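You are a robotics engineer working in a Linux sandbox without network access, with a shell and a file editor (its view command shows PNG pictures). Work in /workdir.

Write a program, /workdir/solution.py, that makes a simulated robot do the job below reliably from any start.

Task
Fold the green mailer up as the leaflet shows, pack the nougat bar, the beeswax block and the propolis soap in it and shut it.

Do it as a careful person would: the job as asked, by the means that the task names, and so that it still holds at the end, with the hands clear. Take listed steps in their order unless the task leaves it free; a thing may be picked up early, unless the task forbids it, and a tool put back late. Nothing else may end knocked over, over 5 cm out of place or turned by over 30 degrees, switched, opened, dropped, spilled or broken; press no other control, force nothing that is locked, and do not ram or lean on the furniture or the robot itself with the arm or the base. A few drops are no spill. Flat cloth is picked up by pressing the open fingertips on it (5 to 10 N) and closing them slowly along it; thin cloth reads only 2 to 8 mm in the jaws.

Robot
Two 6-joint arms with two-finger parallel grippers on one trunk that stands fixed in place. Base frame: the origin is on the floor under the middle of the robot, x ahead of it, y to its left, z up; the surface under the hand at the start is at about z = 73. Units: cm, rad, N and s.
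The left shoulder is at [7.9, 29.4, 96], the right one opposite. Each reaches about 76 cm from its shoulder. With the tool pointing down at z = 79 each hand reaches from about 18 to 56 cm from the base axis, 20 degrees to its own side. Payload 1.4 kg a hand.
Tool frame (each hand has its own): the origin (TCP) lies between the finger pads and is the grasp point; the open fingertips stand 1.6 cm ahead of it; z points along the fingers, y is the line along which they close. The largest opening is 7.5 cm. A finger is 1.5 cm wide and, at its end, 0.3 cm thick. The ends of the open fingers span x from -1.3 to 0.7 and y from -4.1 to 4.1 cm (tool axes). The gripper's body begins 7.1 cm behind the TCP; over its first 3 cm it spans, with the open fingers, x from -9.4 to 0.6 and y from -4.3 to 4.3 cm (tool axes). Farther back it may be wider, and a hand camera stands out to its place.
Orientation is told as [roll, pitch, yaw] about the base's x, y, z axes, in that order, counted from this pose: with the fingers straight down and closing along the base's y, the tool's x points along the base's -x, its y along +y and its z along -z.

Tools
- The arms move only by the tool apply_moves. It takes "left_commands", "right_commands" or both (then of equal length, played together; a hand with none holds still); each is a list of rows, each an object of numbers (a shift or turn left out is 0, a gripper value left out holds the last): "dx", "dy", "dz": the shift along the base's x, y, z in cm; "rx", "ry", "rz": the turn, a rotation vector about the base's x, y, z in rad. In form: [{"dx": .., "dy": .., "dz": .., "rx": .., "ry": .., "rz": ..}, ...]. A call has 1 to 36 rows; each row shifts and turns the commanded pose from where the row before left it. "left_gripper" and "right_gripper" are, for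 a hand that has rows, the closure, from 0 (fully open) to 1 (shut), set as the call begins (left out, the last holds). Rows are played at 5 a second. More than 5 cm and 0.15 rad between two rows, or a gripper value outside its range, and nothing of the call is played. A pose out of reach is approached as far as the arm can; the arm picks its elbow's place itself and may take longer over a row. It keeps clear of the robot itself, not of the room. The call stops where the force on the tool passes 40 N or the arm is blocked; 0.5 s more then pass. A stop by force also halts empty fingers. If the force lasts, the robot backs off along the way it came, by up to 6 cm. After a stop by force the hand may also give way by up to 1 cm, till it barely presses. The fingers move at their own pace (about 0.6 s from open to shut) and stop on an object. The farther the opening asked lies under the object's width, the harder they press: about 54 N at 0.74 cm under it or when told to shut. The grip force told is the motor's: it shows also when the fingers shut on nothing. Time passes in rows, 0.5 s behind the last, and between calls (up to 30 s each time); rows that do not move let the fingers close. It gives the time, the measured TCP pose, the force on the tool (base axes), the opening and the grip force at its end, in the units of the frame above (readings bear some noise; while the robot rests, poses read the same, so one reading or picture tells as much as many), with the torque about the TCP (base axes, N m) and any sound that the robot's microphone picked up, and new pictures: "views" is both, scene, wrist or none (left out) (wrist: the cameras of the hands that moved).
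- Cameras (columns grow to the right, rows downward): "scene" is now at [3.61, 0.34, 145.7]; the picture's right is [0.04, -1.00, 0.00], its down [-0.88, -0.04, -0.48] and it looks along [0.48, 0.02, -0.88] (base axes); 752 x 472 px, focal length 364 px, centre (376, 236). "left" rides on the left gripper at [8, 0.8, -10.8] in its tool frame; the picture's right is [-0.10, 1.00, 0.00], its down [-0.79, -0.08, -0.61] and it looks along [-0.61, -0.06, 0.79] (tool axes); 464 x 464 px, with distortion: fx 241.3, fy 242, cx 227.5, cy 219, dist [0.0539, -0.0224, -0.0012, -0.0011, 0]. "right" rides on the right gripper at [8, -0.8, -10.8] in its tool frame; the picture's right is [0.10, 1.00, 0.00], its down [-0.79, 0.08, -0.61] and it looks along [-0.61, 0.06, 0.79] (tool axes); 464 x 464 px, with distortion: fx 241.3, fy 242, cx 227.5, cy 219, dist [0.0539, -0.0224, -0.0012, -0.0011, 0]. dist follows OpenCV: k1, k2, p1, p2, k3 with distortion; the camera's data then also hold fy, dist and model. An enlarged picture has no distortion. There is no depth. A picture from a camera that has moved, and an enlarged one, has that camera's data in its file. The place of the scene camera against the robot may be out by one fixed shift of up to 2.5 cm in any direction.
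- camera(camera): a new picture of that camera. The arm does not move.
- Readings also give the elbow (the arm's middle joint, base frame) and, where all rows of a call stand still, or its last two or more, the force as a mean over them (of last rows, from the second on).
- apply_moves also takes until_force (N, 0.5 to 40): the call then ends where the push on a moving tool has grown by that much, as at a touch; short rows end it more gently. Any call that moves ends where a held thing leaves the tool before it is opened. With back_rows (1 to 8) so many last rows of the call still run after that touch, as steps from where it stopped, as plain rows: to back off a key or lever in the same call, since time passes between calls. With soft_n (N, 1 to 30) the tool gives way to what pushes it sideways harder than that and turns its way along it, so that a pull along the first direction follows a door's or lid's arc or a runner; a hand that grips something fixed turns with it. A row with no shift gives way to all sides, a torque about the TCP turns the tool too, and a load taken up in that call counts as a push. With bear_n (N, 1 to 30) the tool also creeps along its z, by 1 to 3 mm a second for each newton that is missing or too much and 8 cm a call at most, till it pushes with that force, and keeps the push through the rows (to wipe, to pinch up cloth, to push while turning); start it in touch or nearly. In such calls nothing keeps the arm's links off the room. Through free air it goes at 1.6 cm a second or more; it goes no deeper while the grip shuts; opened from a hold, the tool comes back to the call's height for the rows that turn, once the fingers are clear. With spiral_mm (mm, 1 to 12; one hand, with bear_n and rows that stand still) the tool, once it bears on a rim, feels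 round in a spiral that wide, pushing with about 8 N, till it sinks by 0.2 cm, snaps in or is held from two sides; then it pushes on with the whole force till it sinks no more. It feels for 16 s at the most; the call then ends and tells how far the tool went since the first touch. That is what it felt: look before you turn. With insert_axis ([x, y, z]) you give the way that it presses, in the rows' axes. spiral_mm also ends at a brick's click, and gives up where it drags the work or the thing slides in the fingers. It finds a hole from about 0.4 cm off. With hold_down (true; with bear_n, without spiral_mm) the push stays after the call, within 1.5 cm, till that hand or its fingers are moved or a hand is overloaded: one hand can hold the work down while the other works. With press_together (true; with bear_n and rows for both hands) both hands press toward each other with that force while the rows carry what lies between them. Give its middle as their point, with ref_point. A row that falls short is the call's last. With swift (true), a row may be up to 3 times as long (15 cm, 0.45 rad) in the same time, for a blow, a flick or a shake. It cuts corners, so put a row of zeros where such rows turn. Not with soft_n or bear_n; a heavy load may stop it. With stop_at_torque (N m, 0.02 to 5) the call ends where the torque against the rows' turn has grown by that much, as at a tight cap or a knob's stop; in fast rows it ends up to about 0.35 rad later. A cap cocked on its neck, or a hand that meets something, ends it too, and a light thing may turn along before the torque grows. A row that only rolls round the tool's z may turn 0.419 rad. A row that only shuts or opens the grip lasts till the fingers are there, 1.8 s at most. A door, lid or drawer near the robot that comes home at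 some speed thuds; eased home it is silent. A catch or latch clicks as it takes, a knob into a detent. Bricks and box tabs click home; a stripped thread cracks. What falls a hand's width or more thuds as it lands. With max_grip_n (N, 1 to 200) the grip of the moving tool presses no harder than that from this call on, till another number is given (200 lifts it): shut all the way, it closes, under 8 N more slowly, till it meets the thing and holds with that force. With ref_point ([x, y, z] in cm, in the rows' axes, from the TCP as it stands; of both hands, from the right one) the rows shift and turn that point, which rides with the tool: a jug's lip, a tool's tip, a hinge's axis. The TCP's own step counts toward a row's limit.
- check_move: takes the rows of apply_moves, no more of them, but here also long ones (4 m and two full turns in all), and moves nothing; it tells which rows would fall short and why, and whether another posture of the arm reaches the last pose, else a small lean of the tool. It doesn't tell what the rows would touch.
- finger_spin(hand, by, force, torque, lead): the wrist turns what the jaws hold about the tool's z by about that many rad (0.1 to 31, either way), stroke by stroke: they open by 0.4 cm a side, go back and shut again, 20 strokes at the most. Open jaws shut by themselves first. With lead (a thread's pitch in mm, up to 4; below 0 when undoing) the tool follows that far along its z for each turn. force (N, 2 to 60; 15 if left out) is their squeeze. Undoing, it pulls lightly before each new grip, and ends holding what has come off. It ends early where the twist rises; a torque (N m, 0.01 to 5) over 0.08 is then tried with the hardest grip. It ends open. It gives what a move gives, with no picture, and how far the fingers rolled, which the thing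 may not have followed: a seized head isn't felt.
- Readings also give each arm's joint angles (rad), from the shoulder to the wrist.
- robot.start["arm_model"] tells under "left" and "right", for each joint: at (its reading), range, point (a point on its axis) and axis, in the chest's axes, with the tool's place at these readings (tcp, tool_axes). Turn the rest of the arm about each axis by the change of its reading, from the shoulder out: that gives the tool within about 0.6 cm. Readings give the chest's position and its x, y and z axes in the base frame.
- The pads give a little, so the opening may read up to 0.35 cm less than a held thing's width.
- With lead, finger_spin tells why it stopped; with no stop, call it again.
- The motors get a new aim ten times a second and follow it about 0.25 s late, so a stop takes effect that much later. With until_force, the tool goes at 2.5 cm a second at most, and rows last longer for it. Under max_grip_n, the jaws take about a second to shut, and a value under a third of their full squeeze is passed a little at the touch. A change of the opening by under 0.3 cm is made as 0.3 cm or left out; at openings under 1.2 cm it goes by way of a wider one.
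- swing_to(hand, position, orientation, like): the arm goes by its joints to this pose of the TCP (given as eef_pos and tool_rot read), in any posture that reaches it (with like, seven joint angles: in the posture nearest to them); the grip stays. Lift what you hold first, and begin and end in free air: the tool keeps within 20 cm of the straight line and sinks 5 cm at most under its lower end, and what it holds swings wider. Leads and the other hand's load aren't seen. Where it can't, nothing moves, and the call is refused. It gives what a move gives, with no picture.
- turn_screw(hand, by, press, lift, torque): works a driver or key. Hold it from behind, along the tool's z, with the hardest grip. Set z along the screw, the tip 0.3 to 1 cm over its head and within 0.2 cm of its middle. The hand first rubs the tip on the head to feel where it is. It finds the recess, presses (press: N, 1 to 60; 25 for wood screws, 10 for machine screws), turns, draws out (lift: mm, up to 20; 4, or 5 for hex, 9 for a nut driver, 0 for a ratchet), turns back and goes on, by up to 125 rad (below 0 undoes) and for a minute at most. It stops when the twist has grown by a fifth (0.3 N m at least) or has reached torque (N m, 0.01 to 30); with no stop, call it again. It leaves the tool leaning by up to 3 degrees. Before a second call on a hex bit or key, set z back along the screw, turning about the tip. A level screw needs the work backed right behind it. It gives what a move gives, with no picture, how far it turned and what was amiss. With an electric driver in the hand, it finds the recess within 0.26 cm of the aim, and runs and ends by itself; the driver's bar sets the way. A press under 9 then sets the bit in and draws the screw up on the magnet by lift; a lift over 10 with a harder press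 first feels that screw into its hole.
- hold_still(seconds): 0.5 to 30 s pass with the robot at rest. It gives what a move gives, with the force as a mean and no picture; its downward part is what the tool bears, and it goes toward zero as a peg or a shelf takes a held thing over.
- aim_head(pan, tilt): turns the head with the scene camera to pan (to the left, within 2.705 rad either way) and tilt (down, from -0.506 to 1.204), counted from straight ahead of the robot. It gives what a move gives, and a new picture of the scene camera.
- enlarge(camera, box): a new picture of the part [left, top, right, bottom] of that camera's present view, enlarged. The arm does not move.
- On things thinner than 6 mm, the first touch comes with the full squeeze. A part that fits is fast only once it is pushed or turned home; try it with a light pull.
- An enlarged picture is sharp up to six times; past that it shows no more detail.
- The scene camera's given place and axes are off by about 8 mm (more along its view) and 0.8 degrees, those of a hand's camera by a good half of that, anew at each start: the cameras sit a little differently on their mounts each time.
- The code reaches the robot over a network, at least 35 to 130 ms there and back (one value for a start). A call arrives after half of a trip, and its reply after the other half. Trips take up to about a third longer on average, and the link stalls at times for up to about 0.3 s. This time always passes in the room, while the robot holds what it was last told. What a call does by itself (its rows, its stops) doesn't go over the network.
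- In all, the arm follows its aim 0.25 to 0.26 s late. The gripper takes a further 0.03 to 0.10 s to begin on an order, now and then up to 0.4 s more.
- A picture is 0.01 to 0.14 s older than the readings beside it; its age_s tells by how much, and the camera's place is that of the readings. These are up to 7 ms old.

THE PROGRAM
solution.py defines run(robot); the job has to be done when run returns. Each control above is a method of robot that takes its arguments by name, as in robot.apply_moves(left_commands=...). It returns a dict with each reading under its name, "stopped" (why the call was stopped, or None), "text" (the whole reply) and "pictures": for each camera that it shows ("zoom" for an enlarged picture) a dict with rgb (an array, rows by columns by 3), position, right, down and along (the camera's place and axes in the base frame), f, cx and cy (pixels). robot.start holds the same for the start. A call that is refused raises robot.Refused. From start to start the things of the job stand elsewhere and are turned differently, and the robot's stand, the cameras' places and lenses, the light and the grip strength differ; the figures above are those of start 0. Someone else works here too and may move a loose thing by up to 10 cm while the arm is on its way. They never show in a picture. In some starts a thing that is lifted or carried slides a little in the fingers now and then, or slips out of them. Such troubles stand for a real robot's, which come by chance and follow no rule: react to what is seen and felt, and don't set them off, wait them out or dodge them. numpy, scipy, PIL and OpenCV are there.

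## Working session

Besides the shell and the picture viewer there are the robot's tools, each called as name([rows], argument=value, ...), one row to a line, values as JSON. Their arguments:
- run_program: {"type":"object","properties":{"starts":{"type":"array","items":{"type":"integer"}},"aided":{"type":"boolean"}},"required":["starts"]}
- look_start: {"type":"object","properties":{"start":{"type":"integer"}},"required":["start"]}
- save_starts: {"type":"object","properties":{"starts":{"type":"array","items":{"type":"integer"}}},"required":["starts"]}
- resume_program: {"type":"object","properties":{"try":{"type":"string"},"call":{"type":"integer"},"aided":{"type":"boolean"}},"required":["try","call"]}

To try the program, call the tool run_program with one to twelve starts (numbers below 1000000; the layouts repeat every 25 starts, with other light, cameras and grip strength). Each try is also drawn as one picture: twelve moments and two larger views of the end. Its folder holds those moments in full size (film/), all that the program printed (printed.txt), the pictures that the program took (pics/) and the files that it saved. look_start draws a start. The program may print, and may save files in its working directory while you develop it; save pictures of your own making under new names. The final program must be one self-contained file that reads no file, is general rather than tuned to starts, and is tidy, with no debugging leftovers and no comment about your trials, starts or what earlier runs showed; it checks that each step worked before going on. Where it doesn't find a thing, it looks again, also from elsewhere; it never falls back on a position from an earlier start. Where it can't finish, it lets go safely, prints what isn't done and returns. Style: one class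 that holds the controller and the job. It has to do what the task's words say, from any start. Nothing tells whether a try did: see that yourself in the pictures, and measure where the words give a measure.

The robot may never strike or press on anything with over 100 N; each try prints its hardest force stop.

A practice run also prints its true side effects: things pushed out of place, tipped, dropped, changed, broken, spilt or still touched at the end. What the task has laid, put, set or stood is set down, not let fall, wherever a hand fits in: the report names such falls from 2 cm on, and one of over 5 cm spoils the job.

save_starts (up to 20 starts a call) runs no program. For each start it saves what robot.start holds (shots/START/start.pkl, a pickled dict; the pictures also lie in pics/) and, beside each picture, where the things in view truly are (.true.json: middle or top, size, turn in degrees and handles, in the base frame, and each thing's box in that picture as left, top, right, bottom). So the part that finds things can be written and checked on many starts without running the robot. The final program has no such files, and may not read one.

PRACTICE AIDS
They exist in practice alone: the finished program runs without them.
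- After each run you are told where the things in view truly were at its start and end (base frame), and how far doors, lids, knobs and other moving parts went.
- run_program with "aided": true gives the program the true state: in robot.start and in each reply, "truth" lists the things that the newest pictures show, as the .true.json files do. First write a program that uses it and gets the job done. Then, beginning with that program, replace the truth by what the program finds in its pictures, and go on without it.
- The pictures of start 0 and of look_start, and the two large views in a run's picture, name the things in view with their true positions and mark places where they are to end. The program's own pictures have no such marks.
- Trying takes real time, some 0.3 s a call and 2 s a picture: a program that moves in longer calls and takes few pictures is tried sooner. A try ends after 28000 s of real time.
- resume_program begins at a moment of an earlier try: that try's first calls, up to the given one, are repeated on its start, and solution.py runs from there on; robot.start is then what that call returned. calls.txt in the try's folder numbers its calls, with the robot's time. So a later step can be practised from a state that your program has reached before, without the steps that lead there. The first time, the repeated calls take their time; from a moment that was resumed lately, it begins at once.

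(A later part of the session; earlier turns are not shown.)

run_program(starts=[104,108,111,113,114,115], aided=true)

```text
start 104: the program ran to its end; ended at 873 s after 556 calls; force stops 0; side effects: none; picture: runs/147_start104/film.png
truly, at the start (base frame, cm): green mailer middle [45.9, -2.7, 73.1], turned 117.0 degrees; nougat bar middle [44.2, 19.8, 73.8], turned -15.0 degrees; green mailer inside top [45.5, -2.9, 73.3], turned 117.0 degrees; beeswax block middle [31.6, 18.8, 73.8], turned -82.0 degrees; propolis soap middle [59.1, -31.2, 73.9], turned -105.0 degrees; green mailer left lid wing middle [37.4, -17.0, 73.1], turned to 0.0 degrees (shut 90.0, open 0.0); green mailer lid middle [33.4, -9.0, 73.1], turned to -0.0 degrees (shut 90.0, open 0.0); green mailer left back ear middle [44.2, -14.7, 73.1], turned to 0.0 degrees (shut 90.0, open 0.0); green mailer tuck flap middle [27.6, -11.9, 73.1], turned to -0.0 degrees (shut 90.0, open 0.0); green mailer back wall middle [39.5, -5.9, 73.1], turned to -0.0 degrees (shut 90.0, open 0.0); green mailer right inner wall middle [38.6, 11.7, 73.1], turned to 0.0 degrees (shut 90.0, open 0.0); green mailer right back ear middle [35.2, 3.1, 73.1], turned to 0.0 degrees (shut 90.0, open 0.0); green mailer left outer wall middle [50.7, -12.3, 73.1], turned to -0.0 degrees (shut 90.0, open 0.0); green mailer right wall top middle [39.8, 9.3, 73.1], turned to -0.0 degrees (shut 90.0, open 0.0); green mailer right lid wing middle [29.4, -1.1, 73.1], turned to 0.0 degrees (shut 90.0, open 0.0); green mailer left wall top middle [51.9, -14.8, 73.1], turned to -0.0 degrees (shut 90.0, open 0.0)
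truly, at the end (base frame, cm): green mailer middle [38.7, -0.3, 73.1], turned -90.0 degrees; green mailer right wall top middle [38.7, -8.3, 77.9], turned to 92.8 degrees (shut 90.0, open 0.0); green mailer left wall top middle [38.8, 7.7, 77.9], turned to 94.0 degrees (shut 90.0, open 0.0); green mailer right outer wall middle [38.7, -8.7, 75.6], turned to 89.4 degrees (shut 90.0, open 0.0); green mailer left outer wall middle [38.8, 8.0, 75.6], turned to 89.4 degrees (shut 90.0, open 0.0); green mailer right front ear middle [36.0, -8.3, 75.4], turned to 89.3 degrees (shut 90.0, open 0.0); green mailer left front ear middle [36.1, 7.7, 75.4], turned to 89.3 degrees (shut 90.0, open 0.0); green mailer right inner wall middle [38.7, -8.0, 75.6], turned to 86.3 degrees (shut 90.0, open 0.0); green mailer right lid wing middle [38.8, -7.6, 76.0], turned to 88.6 degrees (shut 90.0, open 0.0); green mailer left inner wall middle [38.8, 7.3, 75.6], turned to 85.1 degrees (shut 90.0, open 0.0); green mailer left lid wing middle [38.8, 6.9, 76.0], turned to 88.6 degrees (shut 90.0, open 0.0); green mailer lid middle [38.8, -0.3, 77.7], turned to 91.4 degrees (shut 90.0, open 0.0); green mailer tuck flap middle [34.3, -0.3, 75.5], turned to 88.0 degrees (shut 90.0, open 0.0); green mailer front wall middle [34.0, -0.3, 75.5], turned to 89.1 degrees (shut 90.0, open 0.0); green mailer back wall middle [43.3, -0.3, 75.6], turned to 91.4 degrees (shut 90.0, open 0.0)
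truly, parts that move: green mailer left lid wing turns from 90 (shut) to 0 (open) degrees: 0 at the start, -1.6 to 140.5 on the way, 88.6 at the end; green mailer lid turns from 90 (shut) to 0 (open) degrees: -0 at the start, -35.6 to 91.4 on the way, 91.4 at the end; green mailer left back ear turns from 90 (shut) to 0 (open) degrees: 0 at the start, -1.2 to 135.5 on the way, 89.3 at the end; green mailer tuck flap turns from 90 (shut) to 0 (open) degrees: -0 at the start, -13.8 to 121.8 on the way, 88 at the end; green mailer back wall turns from 90 (shut) to 0 (open) degrees: -0 at the start, -0 to 137.4 on the way, 91.4 at the end; green mailer right inner wall turns from 90 (shut) to 0 (open) degrees: 0 at the start, 0 to 111.1 on the way, 86.3 at the end; green mailer right back ear turns from 90 (shut) to 0 (open) degrees: 0 at the start, -4.7 to 126.1 on the way, 87.8 at the end; green mailer left outer wall turns from 90 (shut) to 0 (open) degrees: -0 at the start, -0 to 90.9 on the way, 89.4 at the end
trying again: a move was stopped (stopped in row 12 (right hand): the force on the tool changed by as much as was asked; the commanded pose now lies on the row's line, as far along as the tool got)
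trying again: a move was stopped (stopped in row 23 (right hand): the force on the tool changed by as much as was asked; the commanded pose now lies on the row's line, as far along as the tool got)
trying again: a move was stopped (stopped in row 8 (right hand): the force on the tool changed by as much as was asked; the commanded pose now lies on the row's line, as far along as the tool got)
trying again: a move was stopped (stopped in row 5 (left hand): the held thing left the tool; the commanded pose is now the measured one)

start 108: the program ran to its end; ended at 793 s after 518 calls; force stops 0; side effects: none; picture: runs/147_start108/film.png
truly, at the start (base frame, cm): green mailer middle [41.1, -13.3, 73.1], turned -149.0 degrees; nougat bar middle [30.9, 25.2, 73.8], turned -74.0 degrees; green mailer inside top [41.3, -13.6, 73.3], turned -149.0 degrees; beeswax block middle [37.6, 13.3, 73.8], turned 133.0 degrees; propolis soap middle [32.6, -40.6, 73.9], turned 41.0 degrees; green mailer front wall middle [37.5, -7.2, 73.1], turned to 0.0 degrees (shut 90.0, open 0.0); green mailer left front ear middle [46.1, -2.2, 73.1], turned to -0.0 degrees (shut 90.0, open 0.0); green mailer right wall top middle [29.5, -20.2, 73.1], turned to -0.0 degrees (shut 90.0, open 0.0); green mailer right inner wall middle [27.2, -21.5, 73.1], turned to 0.0 degrees (shut 90.0, open 0.0); green mailer right outer wall middle [31.8, -18.8, 73.1], turned to -0.0 degrees (shut 90.0, open 0.0); green mailer right front ear middle [29.0, -12.4, 73.1], turned to -0.0 degrees (shut 90.0, open 0.0); green mailer right back ear middle [36.1, -24.3, 73.1], turned to 0.0 degrees (shut 90.0, open 0.0); green mailer left outer wall middle [50.3, -7.8, 73.1], turned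 to -0.0 degrees (shut 90.0, open 0.0); green mailer left wall top middle [52.7, -6.4, 73.1], turned to -0.0 degrees (shut 90.0, open 0.0); green mailer back wall middle [44.7, -19.3, 73.1], turned to -0.0 degrees (shut 90.0, open 0.0); green mailer right lid wing middle [40.6, -29.8, 73.1], turned to 0.0 degrees (shut 90.0, open 0.0)
truly, at the end (base frame, cm): green mailer middle [38.4, 0.7, 73.1], turned -93.0 degrees; green mailer inside top [38.8, 0.7, 73.3], turned -93.0 degrees; green mailer left wall top middle [38.8, 8.7, 77.9], turned to 94.0 degrees (shut 90.0, open 0.0); green mailer left outer wall middle [38.8, 9.0, 75.6], turned to 89.4 degrees (shut 90.0, open 0.0); green mailer left front ear middle [36.1, 8.8, 75.4], turned to 89.3 degrees (shut 90.0, open 0.0); green mailer right wall top middle [38.0, -7.3, 77.9], turned to 93.3 degrees (shut 90.0, open 0.0); green mailer left inner wall middle [38.8, 8.3, 75.6], turned to 85.2 degrees (shut 90.0, open 0.0); green mailer left lid wing middle [38.8, 7.9, 76.0], turned to 88.6 degrees (shut 90.0, open 0.0); green mailer right outer wall middle [38.0, -7.7, 75.6], turned to 89.4 degrees (shut 90.0, open 0.0); green mailer right front ear middle [35.3, -7.2, 75.4], turned to 89.3 degrees (shut 90.0, open 0.0); green mailer right inner wall middle [38.0, -6.9, 75.6], turned to 85.9 degrees (shut 90.0, open 0.0); green mailer right lid wing middle [38.1, -6.5, 76.0], turned to 88.6 degrees (shut 90.0, open 0.0); green mailer lid middle [38.5, 0.7, 77.7], turned to 91.5 degrees (shut 90.0, open 0.0); green mailer front wall middle [33.7, 0.9, 75.5], turned to 89.1 degrees (shut 90.0, open 0.0); green mailer tuck flap middle [34.0, 0.9, 75.4], turned to 88.0 degrees (shut 90.0, open 0.0); green mailer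 back wall middle [43.0, 0.5, 75.6], turned to 91.4 degrees (shut 90.0, open 0.0)
truly, parts that move: green mailer front wall turns from 90 (shut) to 0 (open) degrees: 0 at the start, -0.2 to 137.9 on the way, 89.1 at the end; green mailer left front ear turns from 90 (shut) to 0 (open) degrees: -0 at the start, -5.5 to 125.1 on the way, 89.3 at the end; green mailer right wall top turns from 90 (shut) to 0 (open) degrees: -0 at the start, -0 to 95.1 on the way, 93.3 at the end; green mailer right inner wall turns from 90 (shut) to 0 (open) degrees: 0 at the start, 0 to 113 on the way, 85.9 at the end; green mailer right outer wall turns from 90 (shut) to 0 (open) degrees: -0 at the start, -0.1 to 92.9 on the way, 89.4 at the end; green mailer right front ear turns from 90 (shut) to 0 (open) degrees: -0 at the start, -5.5 to 131.1 on the way, 89.3 at the end; green mailer right back ear turns from 90 (shut) to 0 (open) degrees: 0 at the start, -2.9 to 125.4 on the way, 88.5 at the end; green mailer left outer wall turns from 90 (shut) to 0 (open) degrees: -0 at the start, -0 to 90.6 on the way, 89.4 at the end
trying again: a move was stopped (stopped in row 2 (left hand): the held thing left the tool; the commanded pose is now the measured one)

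start 111: the program ran to its end; ended at 734 s after 495 calls; force stops 1, the hardest at 40 N; side effects: none; picture: runs/147_start111/film.png
truly, at the start (base frame, cm): green mailer middle [34.9, -1.8, 73.1], turned -116.0 degrees; nougat bar middle [31.6, 40.8, 73.8], turned -143.0 degrees; green mailer inside top [35.3, -2.0, 73.3], turned -116.0 degrees; beeswax block middle [23.9, 26.4, 73.8], turned -142.0 degrees; propolis soap middle [37.1, -26.1, 73.9], turned -17.0 degrees; green mailer right outer wall middle [30.2, -11.4, 73.1], turned to -0.0 degrees (shut 90.0, open 0.0); green mailer right wall top middle [28.9, -13.9, 73.1], turned to -0.0 degrees (shut 90.0, open 0.0); green mailer right back ear middle [36.7, -13.8, 73.1], turned to 0.0 degrees (shut 90.0, open 0.0); green mailer right front ear middle [24.3, -7.7, 73.1], turned to -0.0 degrees (shut 90.0, open 0.0); green mailer right inner wall middle [27.8, -16.3, 73.1], turned to 0.0 degrees (shut 90.0, open 0.0); green mailer back wall middle [41.2, -4.9, 73.1], turned to -0.0 degrees (shut 90.0, open 0.0); green mailer front wall middle [28.6, 1.3, 73.1], turned to 0.0 degrees (shut 90.0, open 0.0); green mailer right lid wing middle [43.5, -15.9, 73.1], turned to 0.0 degrees (shut 90.0, open 0.0); green mailer lid middle [47.4, -7.9, 73.1], turned to -0.0 degrees (shut 90.0, open 0.0); green mailer left inner wall middle [42.0, 12.7, 73.1], turned to 0.0 degrees (shut 90.0, open 0.0); green mailer left outer wall middle [39.6, 7.9, 73.1], turned to -0.0 degrees (shut 90.0, open 0.0)
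truly, at the end (base frame, cm): green mailer middle [37.4, 1.4, 73.1], turned -90.0 degrees; green mailer inside top [37.8, 1.4, 73.3], turned -90.0 degrees; green mailer left wall top middle [37.4, 9.5, 77.9], turned to 94.3 degrees (shut 90.0, open 0.0); green mailer left outer wall middle [37.4, 9.8, 75.6], turned to 89.4 degrees (shut 90.0, open 0.0); green mailer left front ear middle [34.7, 9.5, 75.4], turned to 89.3 degrees (shut 90.0, open 0.0); green mailer left inner wall middle [37.4, 9.1, 75.6], turned to 84.8 degrees (shut 90.0, open 0.0); green mailer left lid wing middle [37.5, 8.7, 76.0], turned to 88.6 degrees (shut 90.0, open 0.0); green mailer right wall top middle [37.4, -6.6, 77.9], turned to 92.8 degrees (shut 90.0, open 0.0); green mailer right outer wall middle [37.4, -6.9, 75.6], turned to 89.4 degrees (shut 90.0, open 0.0); green mailer right front ear middle [34.7, -6.6, 75.4], turned to 89.3 degrees (shut 90.0, open 0.0); green mailer right inner wall middle [37.4, -6.2, 75.6], turned to 86.3 degrees (shut 90.0, open 0.0); green mailer right lid wing middle [37.5, -5.8, 76.0], turned to 88.6 degrees (shut 90.0, open 0.0); green mailer lid middle [37.5, 1.4, 77.7], turned to 91.5 degrees (shut 90.0, open 0.0); green mailer front wall middle [32.7, 1.5, 75.5], turned to 89.2 degrees (shut 90.0, open 0.0); green mailer tuck flap middle [33.0, 1.4, 75.5], turned to 87.9 degrees (shut 90.0, open 0.0); green mailer back wall middle [42.0, 1.4, 75.6], turned to 91.3 degrees (shut 90.0, open 0.0)
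truly, parts that move: green mailer right outer wall turns from 90 (shut) to 0 (open) degrees: -0 at the start, -0 to 92.6 on the way, 89.4 at the end; green mailer right wall top turns from 90 (shut) to 0 (open) degrees: -0 at the start, -0 to 94.4 on the way, 92.8 at the end; green mailer right back ear turns from 90 (shut) to 0 (open) degrees: 0 at the start, -10.4 to 137 on the way, 87.8 at the end; green mailer right front ear turns from 90 (shut) to 0 (open) degrees: -0 at the start, -15.3 to 149.8 on the way, 89.3 at the end; green mailer right inner wall turns from 90 (shut) to 0 (open) degrees: 0 at the start, 0 to 114.4 on the way, 86.3 at the end; green mailer back wall turns from 90 (shut) to 0 (open) degrees: -0 at the start, -0 to 139.5 on the way, 91.3 at the end; green mailer front wall turns from 90 (shut) to 0 (open) degrees: 0 at the start, 0 to 142.7 on the way, 89.2 at the end; green mailer right lid wing turns from 90 (shut) to 0 (open) degrees: 0 at the start, 0 to 139.7 on the way, 88.6 at the end
trying again: a move was stopped (stopped in row 10 (left hand): the force on the tool passed its limit at 40 N (the readings are from after the stop); the commanded pose is now the measured one)

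start 113: the program ran to its end; ended at 808 s after 561 calls; force stops 0; side effects: none; picture: runs/147_start113/film.png
truly, at the start (base frame, cm): green mailer middle [43.2, 10.4, 73.1], turned -35.0 degrees; nougat bar middle [28.1, 44.3, 73.8], turned 53.0 degrees; green mailer inside top [43.4, 10.7, 73.3], turned -35.0 degrees; beeswax block middle [25.1, 29.2, 73.8], turned -50.0 degrees; propolis soap middle [31.7, -4.0, 73.9], turned -171.0 degrees; green mailer left front ear middle [31.1, 10.4, 73.1], turned to -0.0 degrees (shut 90.0, open 0.0); green mailer front wall middle [39.2, 4.6, 73.1], turned to 0.0 degrees (shut 90.0, open 0.0); green mailer left inner wall middle [29.9, 19.6, 73.1], turned to 0.0 degrees (shut 90.0, open 0.0); green mailer left back ear middle [39.0, 21.7, 73.1], turned to 0.0 degrees (shut 90.0, open 0.0); green mailer left lid wing middle [43.9, 27.0, 73.1], turned to 0.0 degrees (shut 90.0, open 0.0); green mailer left wall top middle [32.1, 18.1, 73.1], turned to -0.0 degrees (shut 90.0, open 0.0); green mailer left outer wall middle [34.4, 16.5, 73.1], turned to -0.0 degrees (shut 90.0, open 0.0); green mailer right front ear middle [47.5, -1.0, 73.1], turned to -0.0 degrees (shut 90.0, open 0.0); green mailer right outer wall middle [52.0, 4.3, 73.1], turned to -0.0 degrees (shut 90.0, open 0.0); green mailer back wall middle [47.2, 16.2, 73.1], turned to -0.0 degrees (shut 90.0, open 0.0); green mailer lid middle [51.2, 21.9, 73.1], turned to -0.0 degrees (shut 90.0, open 0.0)
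truly, at the end (base frame, cm): green mailer middle [37.8, 0.2, 73.1], turned -90.0 degrees; nougat bar middle [40.8, -0.5, 74.1], turned -92.0 degrees; green mailer inside top [38.2, 0.2, 73.3], turned -90.0 degrees; beeswax block middle [37.4, 3.7, 74.1], turned -91.0 degrees; propolis soap middle [37.1, -3.2, 74.2], turned -89.0 degrees; green mailer right lid wing middle [40.3, -7.5, 82.2], turned to 71.8 degrees (shut 90.0, open 0.0); green mailer left lid wing middle [40.2, 8.0, 82.2], turned to 69.1 degrees (shut 90.0, open 0.0); green mailer right wall top middle [37.9, -7.8, 77.9], turned to 94.7 degrees (shut 90.0, open 0.0); green mailer left wall top middle [37.8, 8.2, 77.9], turned to 94.0 degrees (shut 90.0, open 0.0); green mailer right outer wall middle [37.9, -8.2, 75.6], turned to 89.4 degrees (shut 90.0, open 0.0); green mailer left outer wall middle [37.8, 8.5, 75.6], turned to 89.4 degrees (shut 90.0, open 0.0); green mailer right inner wall middle [37.9, -7.5, 75.6], turned to 84.4 degrees (shut 90.0, open 0.0); green mailer left front ear middle [35.1, 8.2, 75.4], turned to 89.4 degrees (shut 90.0, open 0.0); green mailer left inner wall middle [37.8, 7.8, 75.6], turned to 85.1 degrees (shut 90.0, open 0.0); green mailer tuck flap middle [39.1, 0.2, 87.1], turned to 73.4 degrees (shut 90.0, open 0.0); green mailer lid middle [41.8, 0.2, 82.4], turned to 7.6 degrees (shut 90.0, open 0.0)
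truly, parts that move: green mailer left front ear turns from 90 (shut) to 0 (open) degrees: -0 at the start, -13.3 to 143.9 on the way, 89.4 at the end; green mailer front wall turns from 90 (shut) to 0 (open) degrees: 0 at the start, 0 to 141.9 on the way, 90.6 at the end; green mailer left inner wall turns from 90 (shut) to 0 (open) degrees: 0 at the start, 0 to 110.3 on the way, 85.1 at the end; green mailer left back ear turns from 90 (shut) to 0 (open) degrees: 0 at the start, -11 to 132.1 on the way, 89.3 at the end; green mailer left lid wing turns from 90 (shut) to 0 (open) degrees: 0 at the start, -2.5 to 133.4 on the way, 69.1 at the end; green mailer left wall top turns from 90 (shut) to 0 (open) degrees: -0 at the start, -0 to 99.5 on the way, 94 at the end; green mailer left outer wall turns from 90 (shut) to 0 (open) degrees: -0 at the start, -0 to 90.6 on the way, 89.4 at the end; green mailer right front ear turns from 90 (shut) to 0 (open) degrees: -0 at the start, -13.3 to 143.6 on the way, 89.4 at the end
going on: the mailer is not to be seen
going on: the mailer is not to be seen
trying again: the lid did not come down
going on: the mailer is not to be seen
trying again: the lid did not come down
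going on: the mailer is not to be seen
trying again: the lid did not come down
going on: the mailer is not to be seen
trying again: the lid did not come down
stopped: a step did not work after several tries; not done: shut the mailer

start 114: the program ran to its end; ended at 662 s after 442 calls; force stops 0; side effects: none; picture: runs/147_start114/film.png
truly, at the start (base frame, cm): green mailer middle [46.2, 3.4, 73.1], turned -20.0 degrees; nougat bar middle [38.2, 29.8, 73.8], turned 2.0 degrees; green mailer inside top [46.4, 3.8, 73.3], turned -20.0 degrees; beeswax block middle [33.1, 45.9, 73.8], turned 178.0 degrees; propolis soap middle [34.7, -32.0, 73.9], turned -78.0 degrees; green mailer left lid wing middle [42.7, 19.7, 73.1], turned to 0.0 degrees (shut 90.0, open 0.0); green mailer tuck flap middle [53.3, 22.6, 73.1], turned to -0.0 degrees (shut 90.0, open 0.0); green mailer left back ear middle [39.2, 13.3, 73.1], turned to 0.0 degrees (shut 90.0, open 0.0); green mailer lid middle [51.0, 16.5, 73.1], turned to -0.0 degrees (shut 90.0, open 0.0); green mailer back wall middle [48.6, 10.1, 73.1], turned to -0.0 degrees (shut 90.0, open 0.0); green mailer left inner wall middle [31.1, 9.0, 73.1], turned to 0.0 degrees (shut 90.0, open 0.0); green mailer left wall top middle [33.6, 8.1, 73.1], turned to -0.0 degrees (shut 90.0, open 0.0); green mailer left outer wall middle [36.1, 7.1, 73.1], turned to -0.0 degrees (shut 90.0, open 0.0); green mailer right lid wing middle [59.4, 13.5, 73.1], turned to 0.0 degrees (shut 90.0, open 0.0); green mailer left front ear middle [34.5, 0.4, 73.1], turned to -0.0 degrees (shut 90.0, open 0.0); green mailer right back ear middle [57.9, 6.5, 73.1], turned to 0.0 degrees (shut 90.0, open 0.0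)
truly, at the end (base frame, cm): green mailer middle [39.0, -0.8, 73.1], turned -96.0 degrees; green mailer right wall top middle [38.1, -8.8, 77.9], turned to 93.3 degrees (shut 90.0, open 0.0); green mailer right outer wall middle [38.1, -9.1, 75.6], turned to 89.4 degrees (shut 90.0, open 0.0); green mailer right inner wall middle [38.2, -8.4, 75.6], turned to 85.8 degrees (shut 90.0, open 0.0); green mailer right lid wing middle [38.3, -8.0, 76.1], turned to 88.6 degrees (shut 90.0, open 0.0); green mailer right front ear middle [35.4, -8.5, 75.4], turned to 89.3 degrees (shut 90.0, open 0.0); green mailer left wall top middle [39.9, 7.2, 77.9], turned to 94.2 degrees (shut 90.0, open 0.0); green mailer left outer wall middle [40.0, 7.5, 75.6], turned to 89.4 degrees (shut 90.0, open 0.0); green mailer left front ear middle [37.2, 7.4, 75.4], turned to 89.3 degrees (shut 90.0, open 0.0); green mailer left inner wall middle [39.9, 6.8, 75.6], turned to 85.0 degrees (shut 90.0, open 0.0); green mailer left lid wing middle [39.9, 6.4, 76.1], turned to 88.6 degrees (shut 90.0, open 0.0); green mailer lid middle [39.1, -0.8, 77.8], turned to 91.1 degrees (shut 90.0, open 0.0); green mailer back wall middle [43.6, -1.3, 75.6], turned to 91.4 degrees (shut 90.0, open 0.0); green mailer tuck flap middle [34.7, -0.3, 75.5], turned to 88.4 degrees (shut 90.0, open 0.0); green mailer front wall middle [34.4, -0.3, 75.5], turned to 89.1 degrees (shut 90.0, open 0.0); leaflet middle [77.8, 15.0, 86.3], turned -84.0 degrees
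truly, parts that move: green mailer left lid wing turns from 90 (shut) to 0 (open) degrees: 0 at the start, -1.9 to 142.8 on the way, 88.6 at the end; green mailer tuck flap turns from 90 (shut) to 0 (open) degrees: -0 at the start, -16.9 to 121.4 on the way, 88.4 at the end; green mailer left back ear turns from 90 (shut) to 0 (open) degrees: 0 at the start, -10 to 132.4 on the way, 89.4 at the end; green mailer lid turns from 90 (shut) to 0 (open) degrees: -0 at the start, -41.2 to 91.1 on the way, 91.1 at the end; green mailer back wall turns from 90 (shut) to 0 (open) degrees: -0 at the start, -0 to 139 on the way, 91.4 at the end; green mailer left inner wall turns from 90 (shut) to 0 (open) degrees: 0 at the start, 0 to 109.9 on the way, 85 at the end; green mailer left wall top turns from 90 (shut) to 0 (open) degrees: -0 at the start, -0 to 99.7 on the way, 94.2 at the end; green mailer left outer wall turns from 90 (shut) to 0 (open) degrees: -0 at the start, -0 to 90.6 on the way, 89.4 at the end

start 115: the program ran to its end; ended at 711 s after 477 calls; force stops 0; side effects: none; picture: runs/147_start115/film.png
truly, at the start (base frame, cm): green mailer middle [45.6, -4.2, 73.1], turned -12.0 degrees; nougat bar middle [41.9, 25.3, 73.8], turned 0.0 degrees; green mailer inside top [45.6, -3.8, 73.3], turned -12.0 degrees; beeswax block middle [56.5, 21.8, 73.8], turned 171.0 degrees; propolis soap middle [33.4, -20.3, 73.9], turned -162.0 degrees; green mailer left front ear middle [34.4, -8.9, 73.1], turned to -0.0 degrees (shut 90.0, open 0.0); green mailer left outer wall middle [35.0, -2.0, 73.1], turned to -0.0 degrees (shut 90.0, open 0.0); green mailer left wall top middle [32.3, -1.5, 73.1], turned to -0.0 degrees (shut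 90.0, open 0.0); green mailer left inner wall middle [29.7, -0.9, 73.1], turned to 0.0 degrees (shut 90.0, open 0.0); green mailer front wall middle [44.1, -11.0, 73.1], turned to 0.0 degrees (shut 90.0, open 0.0); green mailer left back ear middle [37.2, 4.6, 73.1], turned to 0.0 degrees (shut 90.0, open 0.0); green mailer back wall middle [47.0, 2.8, 73.1], turned to -0.0 degrees (shut 90.0, open 0.0); green mailer right front ear middle [53.9, -12.9, 73.1], turned to -0.0 degrees (shut 90.0, open 0.0); green mailer left lid wing middle [39.7, 11.4, 73.1], turned to 0.0 degrees (shut 90.0, open 0.0); green mailer right outer wall middle [56.1, -6.3, 73.1], turned to -0.0 degrees (shut 90.0, open 0.0); green mailer lid middle [48.4, 9.5, 73.1], turned to -0.0 degrees (shut 90.0, open 0.0)
truly, at the end (base frame, cm): green mailer middle [39.0, 0.7, 73.1], turned -87.0 degrees; green mailer right wall top middle [39.4, -7.3, 77.9], turned to 92.6 degrees (shut 90.0, open 0.0); green mailer left wall top middle [38.6, 8.7, 77.9], turned to 94.4 degrees (shut 90.0, open 0.0); green mailer right outer wall middle [39.5, -7.7, 75.6], turned to 89.4 degrees (shut 90.0, open 0.0); green mailer left outer wall middle [38.6, 9.0, 75.6], turned to 89.4 degrees (shut 90.0, open 0.0); green mailer right front ear middle [36.7, -7.5, 75.4], turned to 89.3 degrees (shut 90.0, open 0.0); green mailer left front ear middle [35.9, 8.5, 75.4], turned to 89.3 degrees (shut 90.0, open 0.0); green mailer right inner wall middle [39.4, -7.0, 75.6], turned to 86.5 degrees (shut 90.0, open 0.0); green mailer left inner wall middle [38.7, 8.3, 75.6], turned to 84.7 degrees (shut 90.0, open 0.0); green mailer right lid wing middle [39.5, -6.6, 76.0], turned to 88.6 degrees (shut 90.0, open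 0.0); green mailer left lid wing middle [38.7, 7.9, 76.0], turned to 88.6 degrees (shut 90.0, open 0.0); green mailer lid middle [39.1, 0.7, 77.7], turned to 91.5 degrees (shut 90.0, open 0.0); green mailer front wall middle [34.4, 0.4, 75.5], turned to 89.1 degrees (shut 90.0, open 0.0); green mailer tuck flap middle [34.7, 0.4, 75.4], turned to 88.0 degrees (shut 90.0, open 0.0); green mailer back wall middle [43.6, 0.9, 75.6], turned to 91.5 degrees (shut 90.0, open 0.0)
truly, parts that move: green mailer left front ear turns from 90 (shut) to 0 (open) degrees: -0 at the start, -12 to 141.4 on the way, 89.3 at the end; green mailer left outer wall turns from 90 (shut) to 0 (open) degrees: -0 at the start, -0 to 90.6 on the way, 89.4 at the end; green mailer left wall top turns from 90 (shut) to 0 (open) degrees: -0 at the start, -0 to 99.3 on the way, 94.4 at the end; green mailer left inner wall turns from 90 (shut) to 0 (open) degrees: 0 at the start, 0 to 112.4 on the way, 84.7 at the end; green mailer front wall turns from 90 (shut) to 0 (open) degrees: 0 at the start, 0 to 141 on the way, 89.1 at the end; green mailer left back ear turns from 90 (shut) to 0 (open) degrees: 0 at the start, -4.4 to 130.2 on the way, 89.3 at the end; green mailer back wall turns from 90 (shut) to 0 (open) degrees: -0 at the start, -0 to 137.3 on the way, 91.5 at the end; green mailer right front ear turns from 90 (shut) to 0 (open) degrees: -0 at the start, -12 to 141 on the way, 89.3 at the end
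```

```bash
cd /workdir; python my/sum.py 147
```

```text
# 147_start104 END 555 873.1 0 L=91 T=88 Lt=94 Rt=93 r90.5/89.8 ! p89.7/89.6 p89.2/88.8 ! p89.0/89.0
   clear_table@25 limit approach:939 right 3 -0.9
    STOP 40 take:948 (right hand): the force on the tool changed by as much as was a
    LET GO 40 (" ((right hand): the force on the tool changed by as much as was aske
    STOP 55 take:948 (right hand): the force on the tool changed by as much as was a
    LET GO 55 (" ((right hand): the force on the tool changed by as much as was aske
    DESYNC 61 let_go:1805 right [2.0,2.96]
    STOP 69 take:948 (right hand): the force on the tool changed by as much as was a
    LET GO 69 (" ((right hand): the force on the tool changed by as much as was aske
# 147_start108 END 517 792.8 0 L=92 T=88 Lt=94 Rt=93 r90.6/89.7 ! p90.2/89.4 ! p89.7/88.9
   clear_table@25 LET GO 47 (' ((left hand): the held thing left the tool; the commanded pose is n
# 147_start111 END 494 733.9 0 L=92 T=88 Lt=94 Rt=93 r91.8/85.4 ! p91.1/86.6 ! p90.1/89.0
   lock_sides@226 STOP 262 right_wall:1397 (left hand):  40 N 
    LET GO 262 (' ((left hand):  40 N 
    STOP 265 withdraw:1793 meet the robot's body; short by 0.6 cm
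# 147_start113 END 560 807.5 1 L=8 T=73 Lt=94 Rt=95 r90.2/90.1 ! p89.4/89.2 ! p89.0/88.8
   shut_lid@415 LET GO 476 ('the lid did not come down')
    DESYNC 502 let_go:1805 right [0.5,2.02]
    LET GO 520 ('the lid did not come down')
    DESYNC 546 let_go:1805 right [0.64,2.2]
    LET GO 554 ('a step did not work after several tries')
    DESYNC 560 let_go:1805 right [0.69,2.21]
# 147_start114 END 441 662.0 0 L=91 T=88 Lt=94 Rt=93 r91.2/91.0 ! p91.0/90.6 ! p90.5/90.1
# 147_start115 END 476 711.0 0 L=92 T=88 Lt=94 Rt=93 r90.8/89.5 ! p90.6/89.1 ! p90.3/88.9
```

```bash
cd /workdir; awk '/== crease_lid/{f=1} f' runs/147_start113/log.txt | cut -c1-170 | head -30; ls runs/147_start113/pics | grep png | tail -42 | head -24 | tr '\n' ' '; sed -n '/    def look(self/,/    def update_frame/p; /    def find_mailer/,/    def note_backdrop/p' src/c_vision.py
```

```text
== crease_lid call 387 t 564.6
 L389 fold_lid_parts:1598 [39.4,0.0,-92.7] 0.88 d[0.8,-0.2,-0.7]
 L415 fold_lid_parts:1625 [39.5,-0.0,-93.4] 0.83 d[0.8,-0.1,-0.4] L=-9/-12 T=54/50 Lw=66/66 Rw=69/68
== shut_lid call 415 t 626.4
 L416 close:1762 [39.5,-0.0,-93.5] 0.83 d[0.8,-0.1,-0.5] L=-9/-12 T=54/50 Lw=66/66 Rw=69/68
 L419 lower_lid:1669 [39.4,-0.0,-93.5] 0.82 d[0.7,-0.1,-0.5]
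 L425 lower_lid:1675 [39.5,-0.3,-93.9] 0.69 d[0.7,-0.3,-0.9] L=26/26 T(72/79) Rw(85/74)
  STOP 435 tuck_flap:1735 stopped in row 2 (right hand): the held thing left the tool; the commanded pose is now the measured one []
 L450 look_from_side:1642 [34.9,0.0,-83.5] 0.45 d[1.9,0.1,12.5] Lw(92/69) Rw(85/69)
  side d[1.9,0.1,12.5] L=9/8 T=72/73 Lw(92/69) Rw(85/69)
 L453 close:1762 [33.7,-0.2,-96.1] 0.68 d[0.7,-0.1,-0.1] L=8/8 T=75/73 Lw=69/69 Rw=70/69
 L465 carry:1252 [38.4,0.3,-89.7] 0.74 d[0.8,-0.2,-0.7]
 L470 lower_lid:1669 [38.4,0.3,-89.7] 0.75 d[0.8,-0.2,-0.7]
 L476 lower_lid:1675 [38.5,0.0,-89.9] 0.74 d[0.8,-0.3,-0.9] L=-6/8 Lw(92/69) Rw(85/72)
 LET GO 476 Failure('the lid did not come down')
 L488 look_from_side:1642 [38.6,0.1,-89.8] 0.74 d[0.9,-0.2,-0.8] Lw(92/69) Rw(85/72)
  side d[0.9,-0.2,-0.8] L=9/8 T=73/73 Lw(92/69) Rw(85/72)
 L489 close:1762 [38.5,0.1,-89.7] 0.78 d[0.8,-0.2,-0.7] L=7/8 T=75/73 Lw=70/69 Rw=73/72
 L492 lower_lid:1669 [38.5,0.1,-89.7] 0.79 d[0.8,-0.2,-0.7]
 L498 lower_lid:1675 [38.5,-0.0,-89.8] 0.69 d[0.8,-0.3,-0.8] L=17/18 T(72/92) Rw(85/72)
 LET GO 498 Failure('the lid did not come down')
  DESYNC 502 let_go:1805 right [0.5,2.02]
 L510 look_from_side:1642 [38.6,0.1,-89.7] 0.74 d[0.9,-0.2,-0.7] T(66/73) Lw(92/69) Rw(85/72)
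  side d[0.9,-0.2,-0.7] L=9/8 T=66/73 Lw(92/69) Rw(85/72)
 L511 close:1762 [38.5,0.2,-89.7] 0.78 d[0.8,-0.1,-0.7] L=8/8 T=75/73 Lw=70/69 Rw=73/72
 L514 lower_lid:1669 [38.5,0.1,-89.6] 0.78 d[0.8,-0.2,-0.6]
 L520 lower_lid:1675 [38.6,-0.1,-89.8] 0.69 d[0.8,-0.3,-0.8] L=17/17 T(72/91) Rw(85/72)
 LET GO 520 Failure('the lid did not come down')
 L532 look_from_side:1642 [38.6,0.1,-89.9] 0.74 d[0.8,-0.1,-0.9] T(41/73) Lw(92/69) Rw(85/72)
  side d[0.8,-0.1,-0.9] L=9/8 T=41/73 Lw(92/69) Rw(85/72)
496_zoom.png 506_zoom.png 507_scene.png 508_zoom.png 511_zoom.png 512_scene.png 513_zoom.png 517_zoom.png 518_scene.png 519_zoom.png 527_left.png 529_zoom.png 530_scene.png 531_zoom.png 532_zoom.png 535_zoom.png 539_zoom.png 540_scene.png 541_zoom.png 549_left.png 551_zoom.png 552_scene.png 553_zoom.png 554_zoom.png     def find_mailer(self):
        """Search the whole table for the mailer, as it is folded now."""
        view = self.scene_view()
        start = {**self.box, "x": 40.0, "y": 0.0}
        box, share = self.search_mailer(view, start, range(-180, 180, 5), (15, -35), (110, 140), 0.5)
        if share < 0.4:
            raise Failure("the mailer is not to be seen")
        self.box = self.refine(view, box, ["x", "y", "yaw"], (1.5, 1.0, 0.6))

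    def note_backdrop(self):
    def look(self, ranges=None, **expected):
        """See where the mailer is and how the named creases stand."""
        self.box.update(expected)
        box, fitted = self.track(self.mailer_view(), self.box, ranges or {})
        if fitted < 0.78:
            if fitted < 0.6:
                self.find_mailer()
            else:
                self.attempt(self.find_mailer)
            elsewhere, fitted_there = self.track(self.mailer_view(), self.box, ranges or {})
            box = elsewhere if fitted_there > fitted + 0.1 else box
        self.box = box
        self.update_frame()

    def update_frame(self):
```

```bash
cd /workdir && awk '/== clear_table/{f=1} /== lay_sideways/{f=0} f' runs/147_start104/log.txt | sed 's/the force on the tool.*//' | cut -c1-130 | head -24; echo; awk '/== lock_sides/{f=1} /== pack_goods/{f=0} f' runs/147_start111/log.txt | cut -c1-150 | head -14; sed -n 1397p runs/147_start111/solution.py
```

```text
== clear_table call 25 t 25.4
 G26 locate_good:868 nou [44.9,20.3,165.0]  d[0.7,0.5,0.0] 
 G27 locate_good:868 bee [32.3,19.4,96.0]  d[0.7,0.6,-2.0] 
 G28 locate_good:868 pro [59.9,-30.7,75.0]  d[0.8,0.5,0.0] 
 G32 approach:932 pro [61.9,-29.6,71.0]  d[2.8,1.6,-4.0] 
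  limit approach:939 right 3 -0.9
 G38 approach:932 pro [61.0,-30.3,74.0]  d[1.9,0.9,-1.0] 
  STOP 40 take:948 stopped in row 12 (right hand): 
 LET GO 40 Failure("a move was stopped (stopped in row 12 (right hand): 
 G47 locate_good:868 pro None  [59.1,-31.2,73.9] 
 G49 locate_good:871 pro [59.8,-30.9,75.0]  d[0.7,0.3,0.0] 
 G53 approach:932 pro [61.4,-30.4,75.0]  d[2.3,0.8,0.0] 
  STOP 55 take:948 stopped in row 23 (right hand): 
 LET GO 55 Failure("a move was stopped (stopped in row 23 (right hand): 
  DESYNC 61 let_go:1805 right [2.0,2.96]
 G62 locate_good:868 pro None  [59.1,-31.2,73.9] 
 G64 locate_good:871 pro [59.8,-30.8,77.0]  d[0.7,0.3,2.0] 
 G67 approach:932 pro [60.3,-30.9,76.0]  d[1.2,0.3,1.0] 
  STOP 69 take:948 stopped in row 8 (right hand): 
 LET GO 69 Failure("a move was stopped (stopped in row 8 (right hand): 
 G76 locate_good:868 pro None  [59.1,-31.2,73.9] 
 G78 locate_good:871 pro [59.8,-30.8,73.0]  d[0.7,0.3,-2.0] 
 G82 approach:932 pro [60.7,-30.4,73.0]  d[1.6,0.8,-2.0] 
 G94 approach:932 nou [44.6,20.5,165.0]  d[0.4,0.7,0.0] 

== lock_sides call 226 t 322.2
 L231 take_front_wall:1270 [40.7,-0.5,-90.4] 0.99 d[0.5,-0.6,-0.4] t1
  WALLS 244 rolled F=82.9 B=59.4 Rt=75.6 t 0
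 L248 square_walls:1416 [40.7,-0.3,-89.2] 0.99 d[0.5,-0.7,-0.2] F=81/81 B=58/60 Ri(85/76)
  WALLS 255 righted F=76.4 B=90.8 Rt=69.0 t 0
 L261 square_walls:1420 [40.6,-0.6,-88.9] 0.95 d[0.7,-0.8,-0.9] t1 F=80/78 Lfe(77/66) Lbe(74/85) Lo(41/33)
  STOP 262 right_wall:1397 stopped in row 10 (left hand): the force on the tool passed its limit at 40 N (the readings are from after the stop); the c
 LET GO 262 Failure('a move was stopped (stopped in row 10 (left hand): the force on the tool passed its limit at 40 N (the readings are from after th
  STOP 265 withdraw:1793 None ["row 5 (row 5: the arm would meet the robot's body; short by 0.6 cm and 0.0 rad)"]
 L270 look_at_sides:1481 [41.4,-1.0,-92.0] 0.98 d[0.5,-0.6,-1.0] F=73/73 B=67 L=-16 Lo=31/30 Rfe(90/76) Rbe(90/69) Ro=45/52 Rt(65/43) Ri(115/64) Rw(0/
 L275 take_front_wall:1270 [41.7,-1.1,-92.6] 0.98 d[0.6,-0.7,-0.6] t1 Rfe(90/76) Rbe(90/69) Ri(115/64)
  STOP 285 roll_side:1370 stopped in row 4 (right hand): the held thing left the tool; the commanded pose is now the measured one []
  WALLS 289 rolled F=83.5 B=60.5 Rt=59.1 t 0
 L293 square_walls:1416 [41.7,-0.8,-91.9] 0.99 d[0.5,-0.7,0.1] F=84/83 B=59/60 Rt(75/59) Ri(85/95) Rw(0/15)
        self.go(side, (9, v + (6.5 - z) * np.tan(away * RAD), 6.5, 4, away), (8.7, *grip), jaws=4.6, grip=FULL_GRIP)
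```

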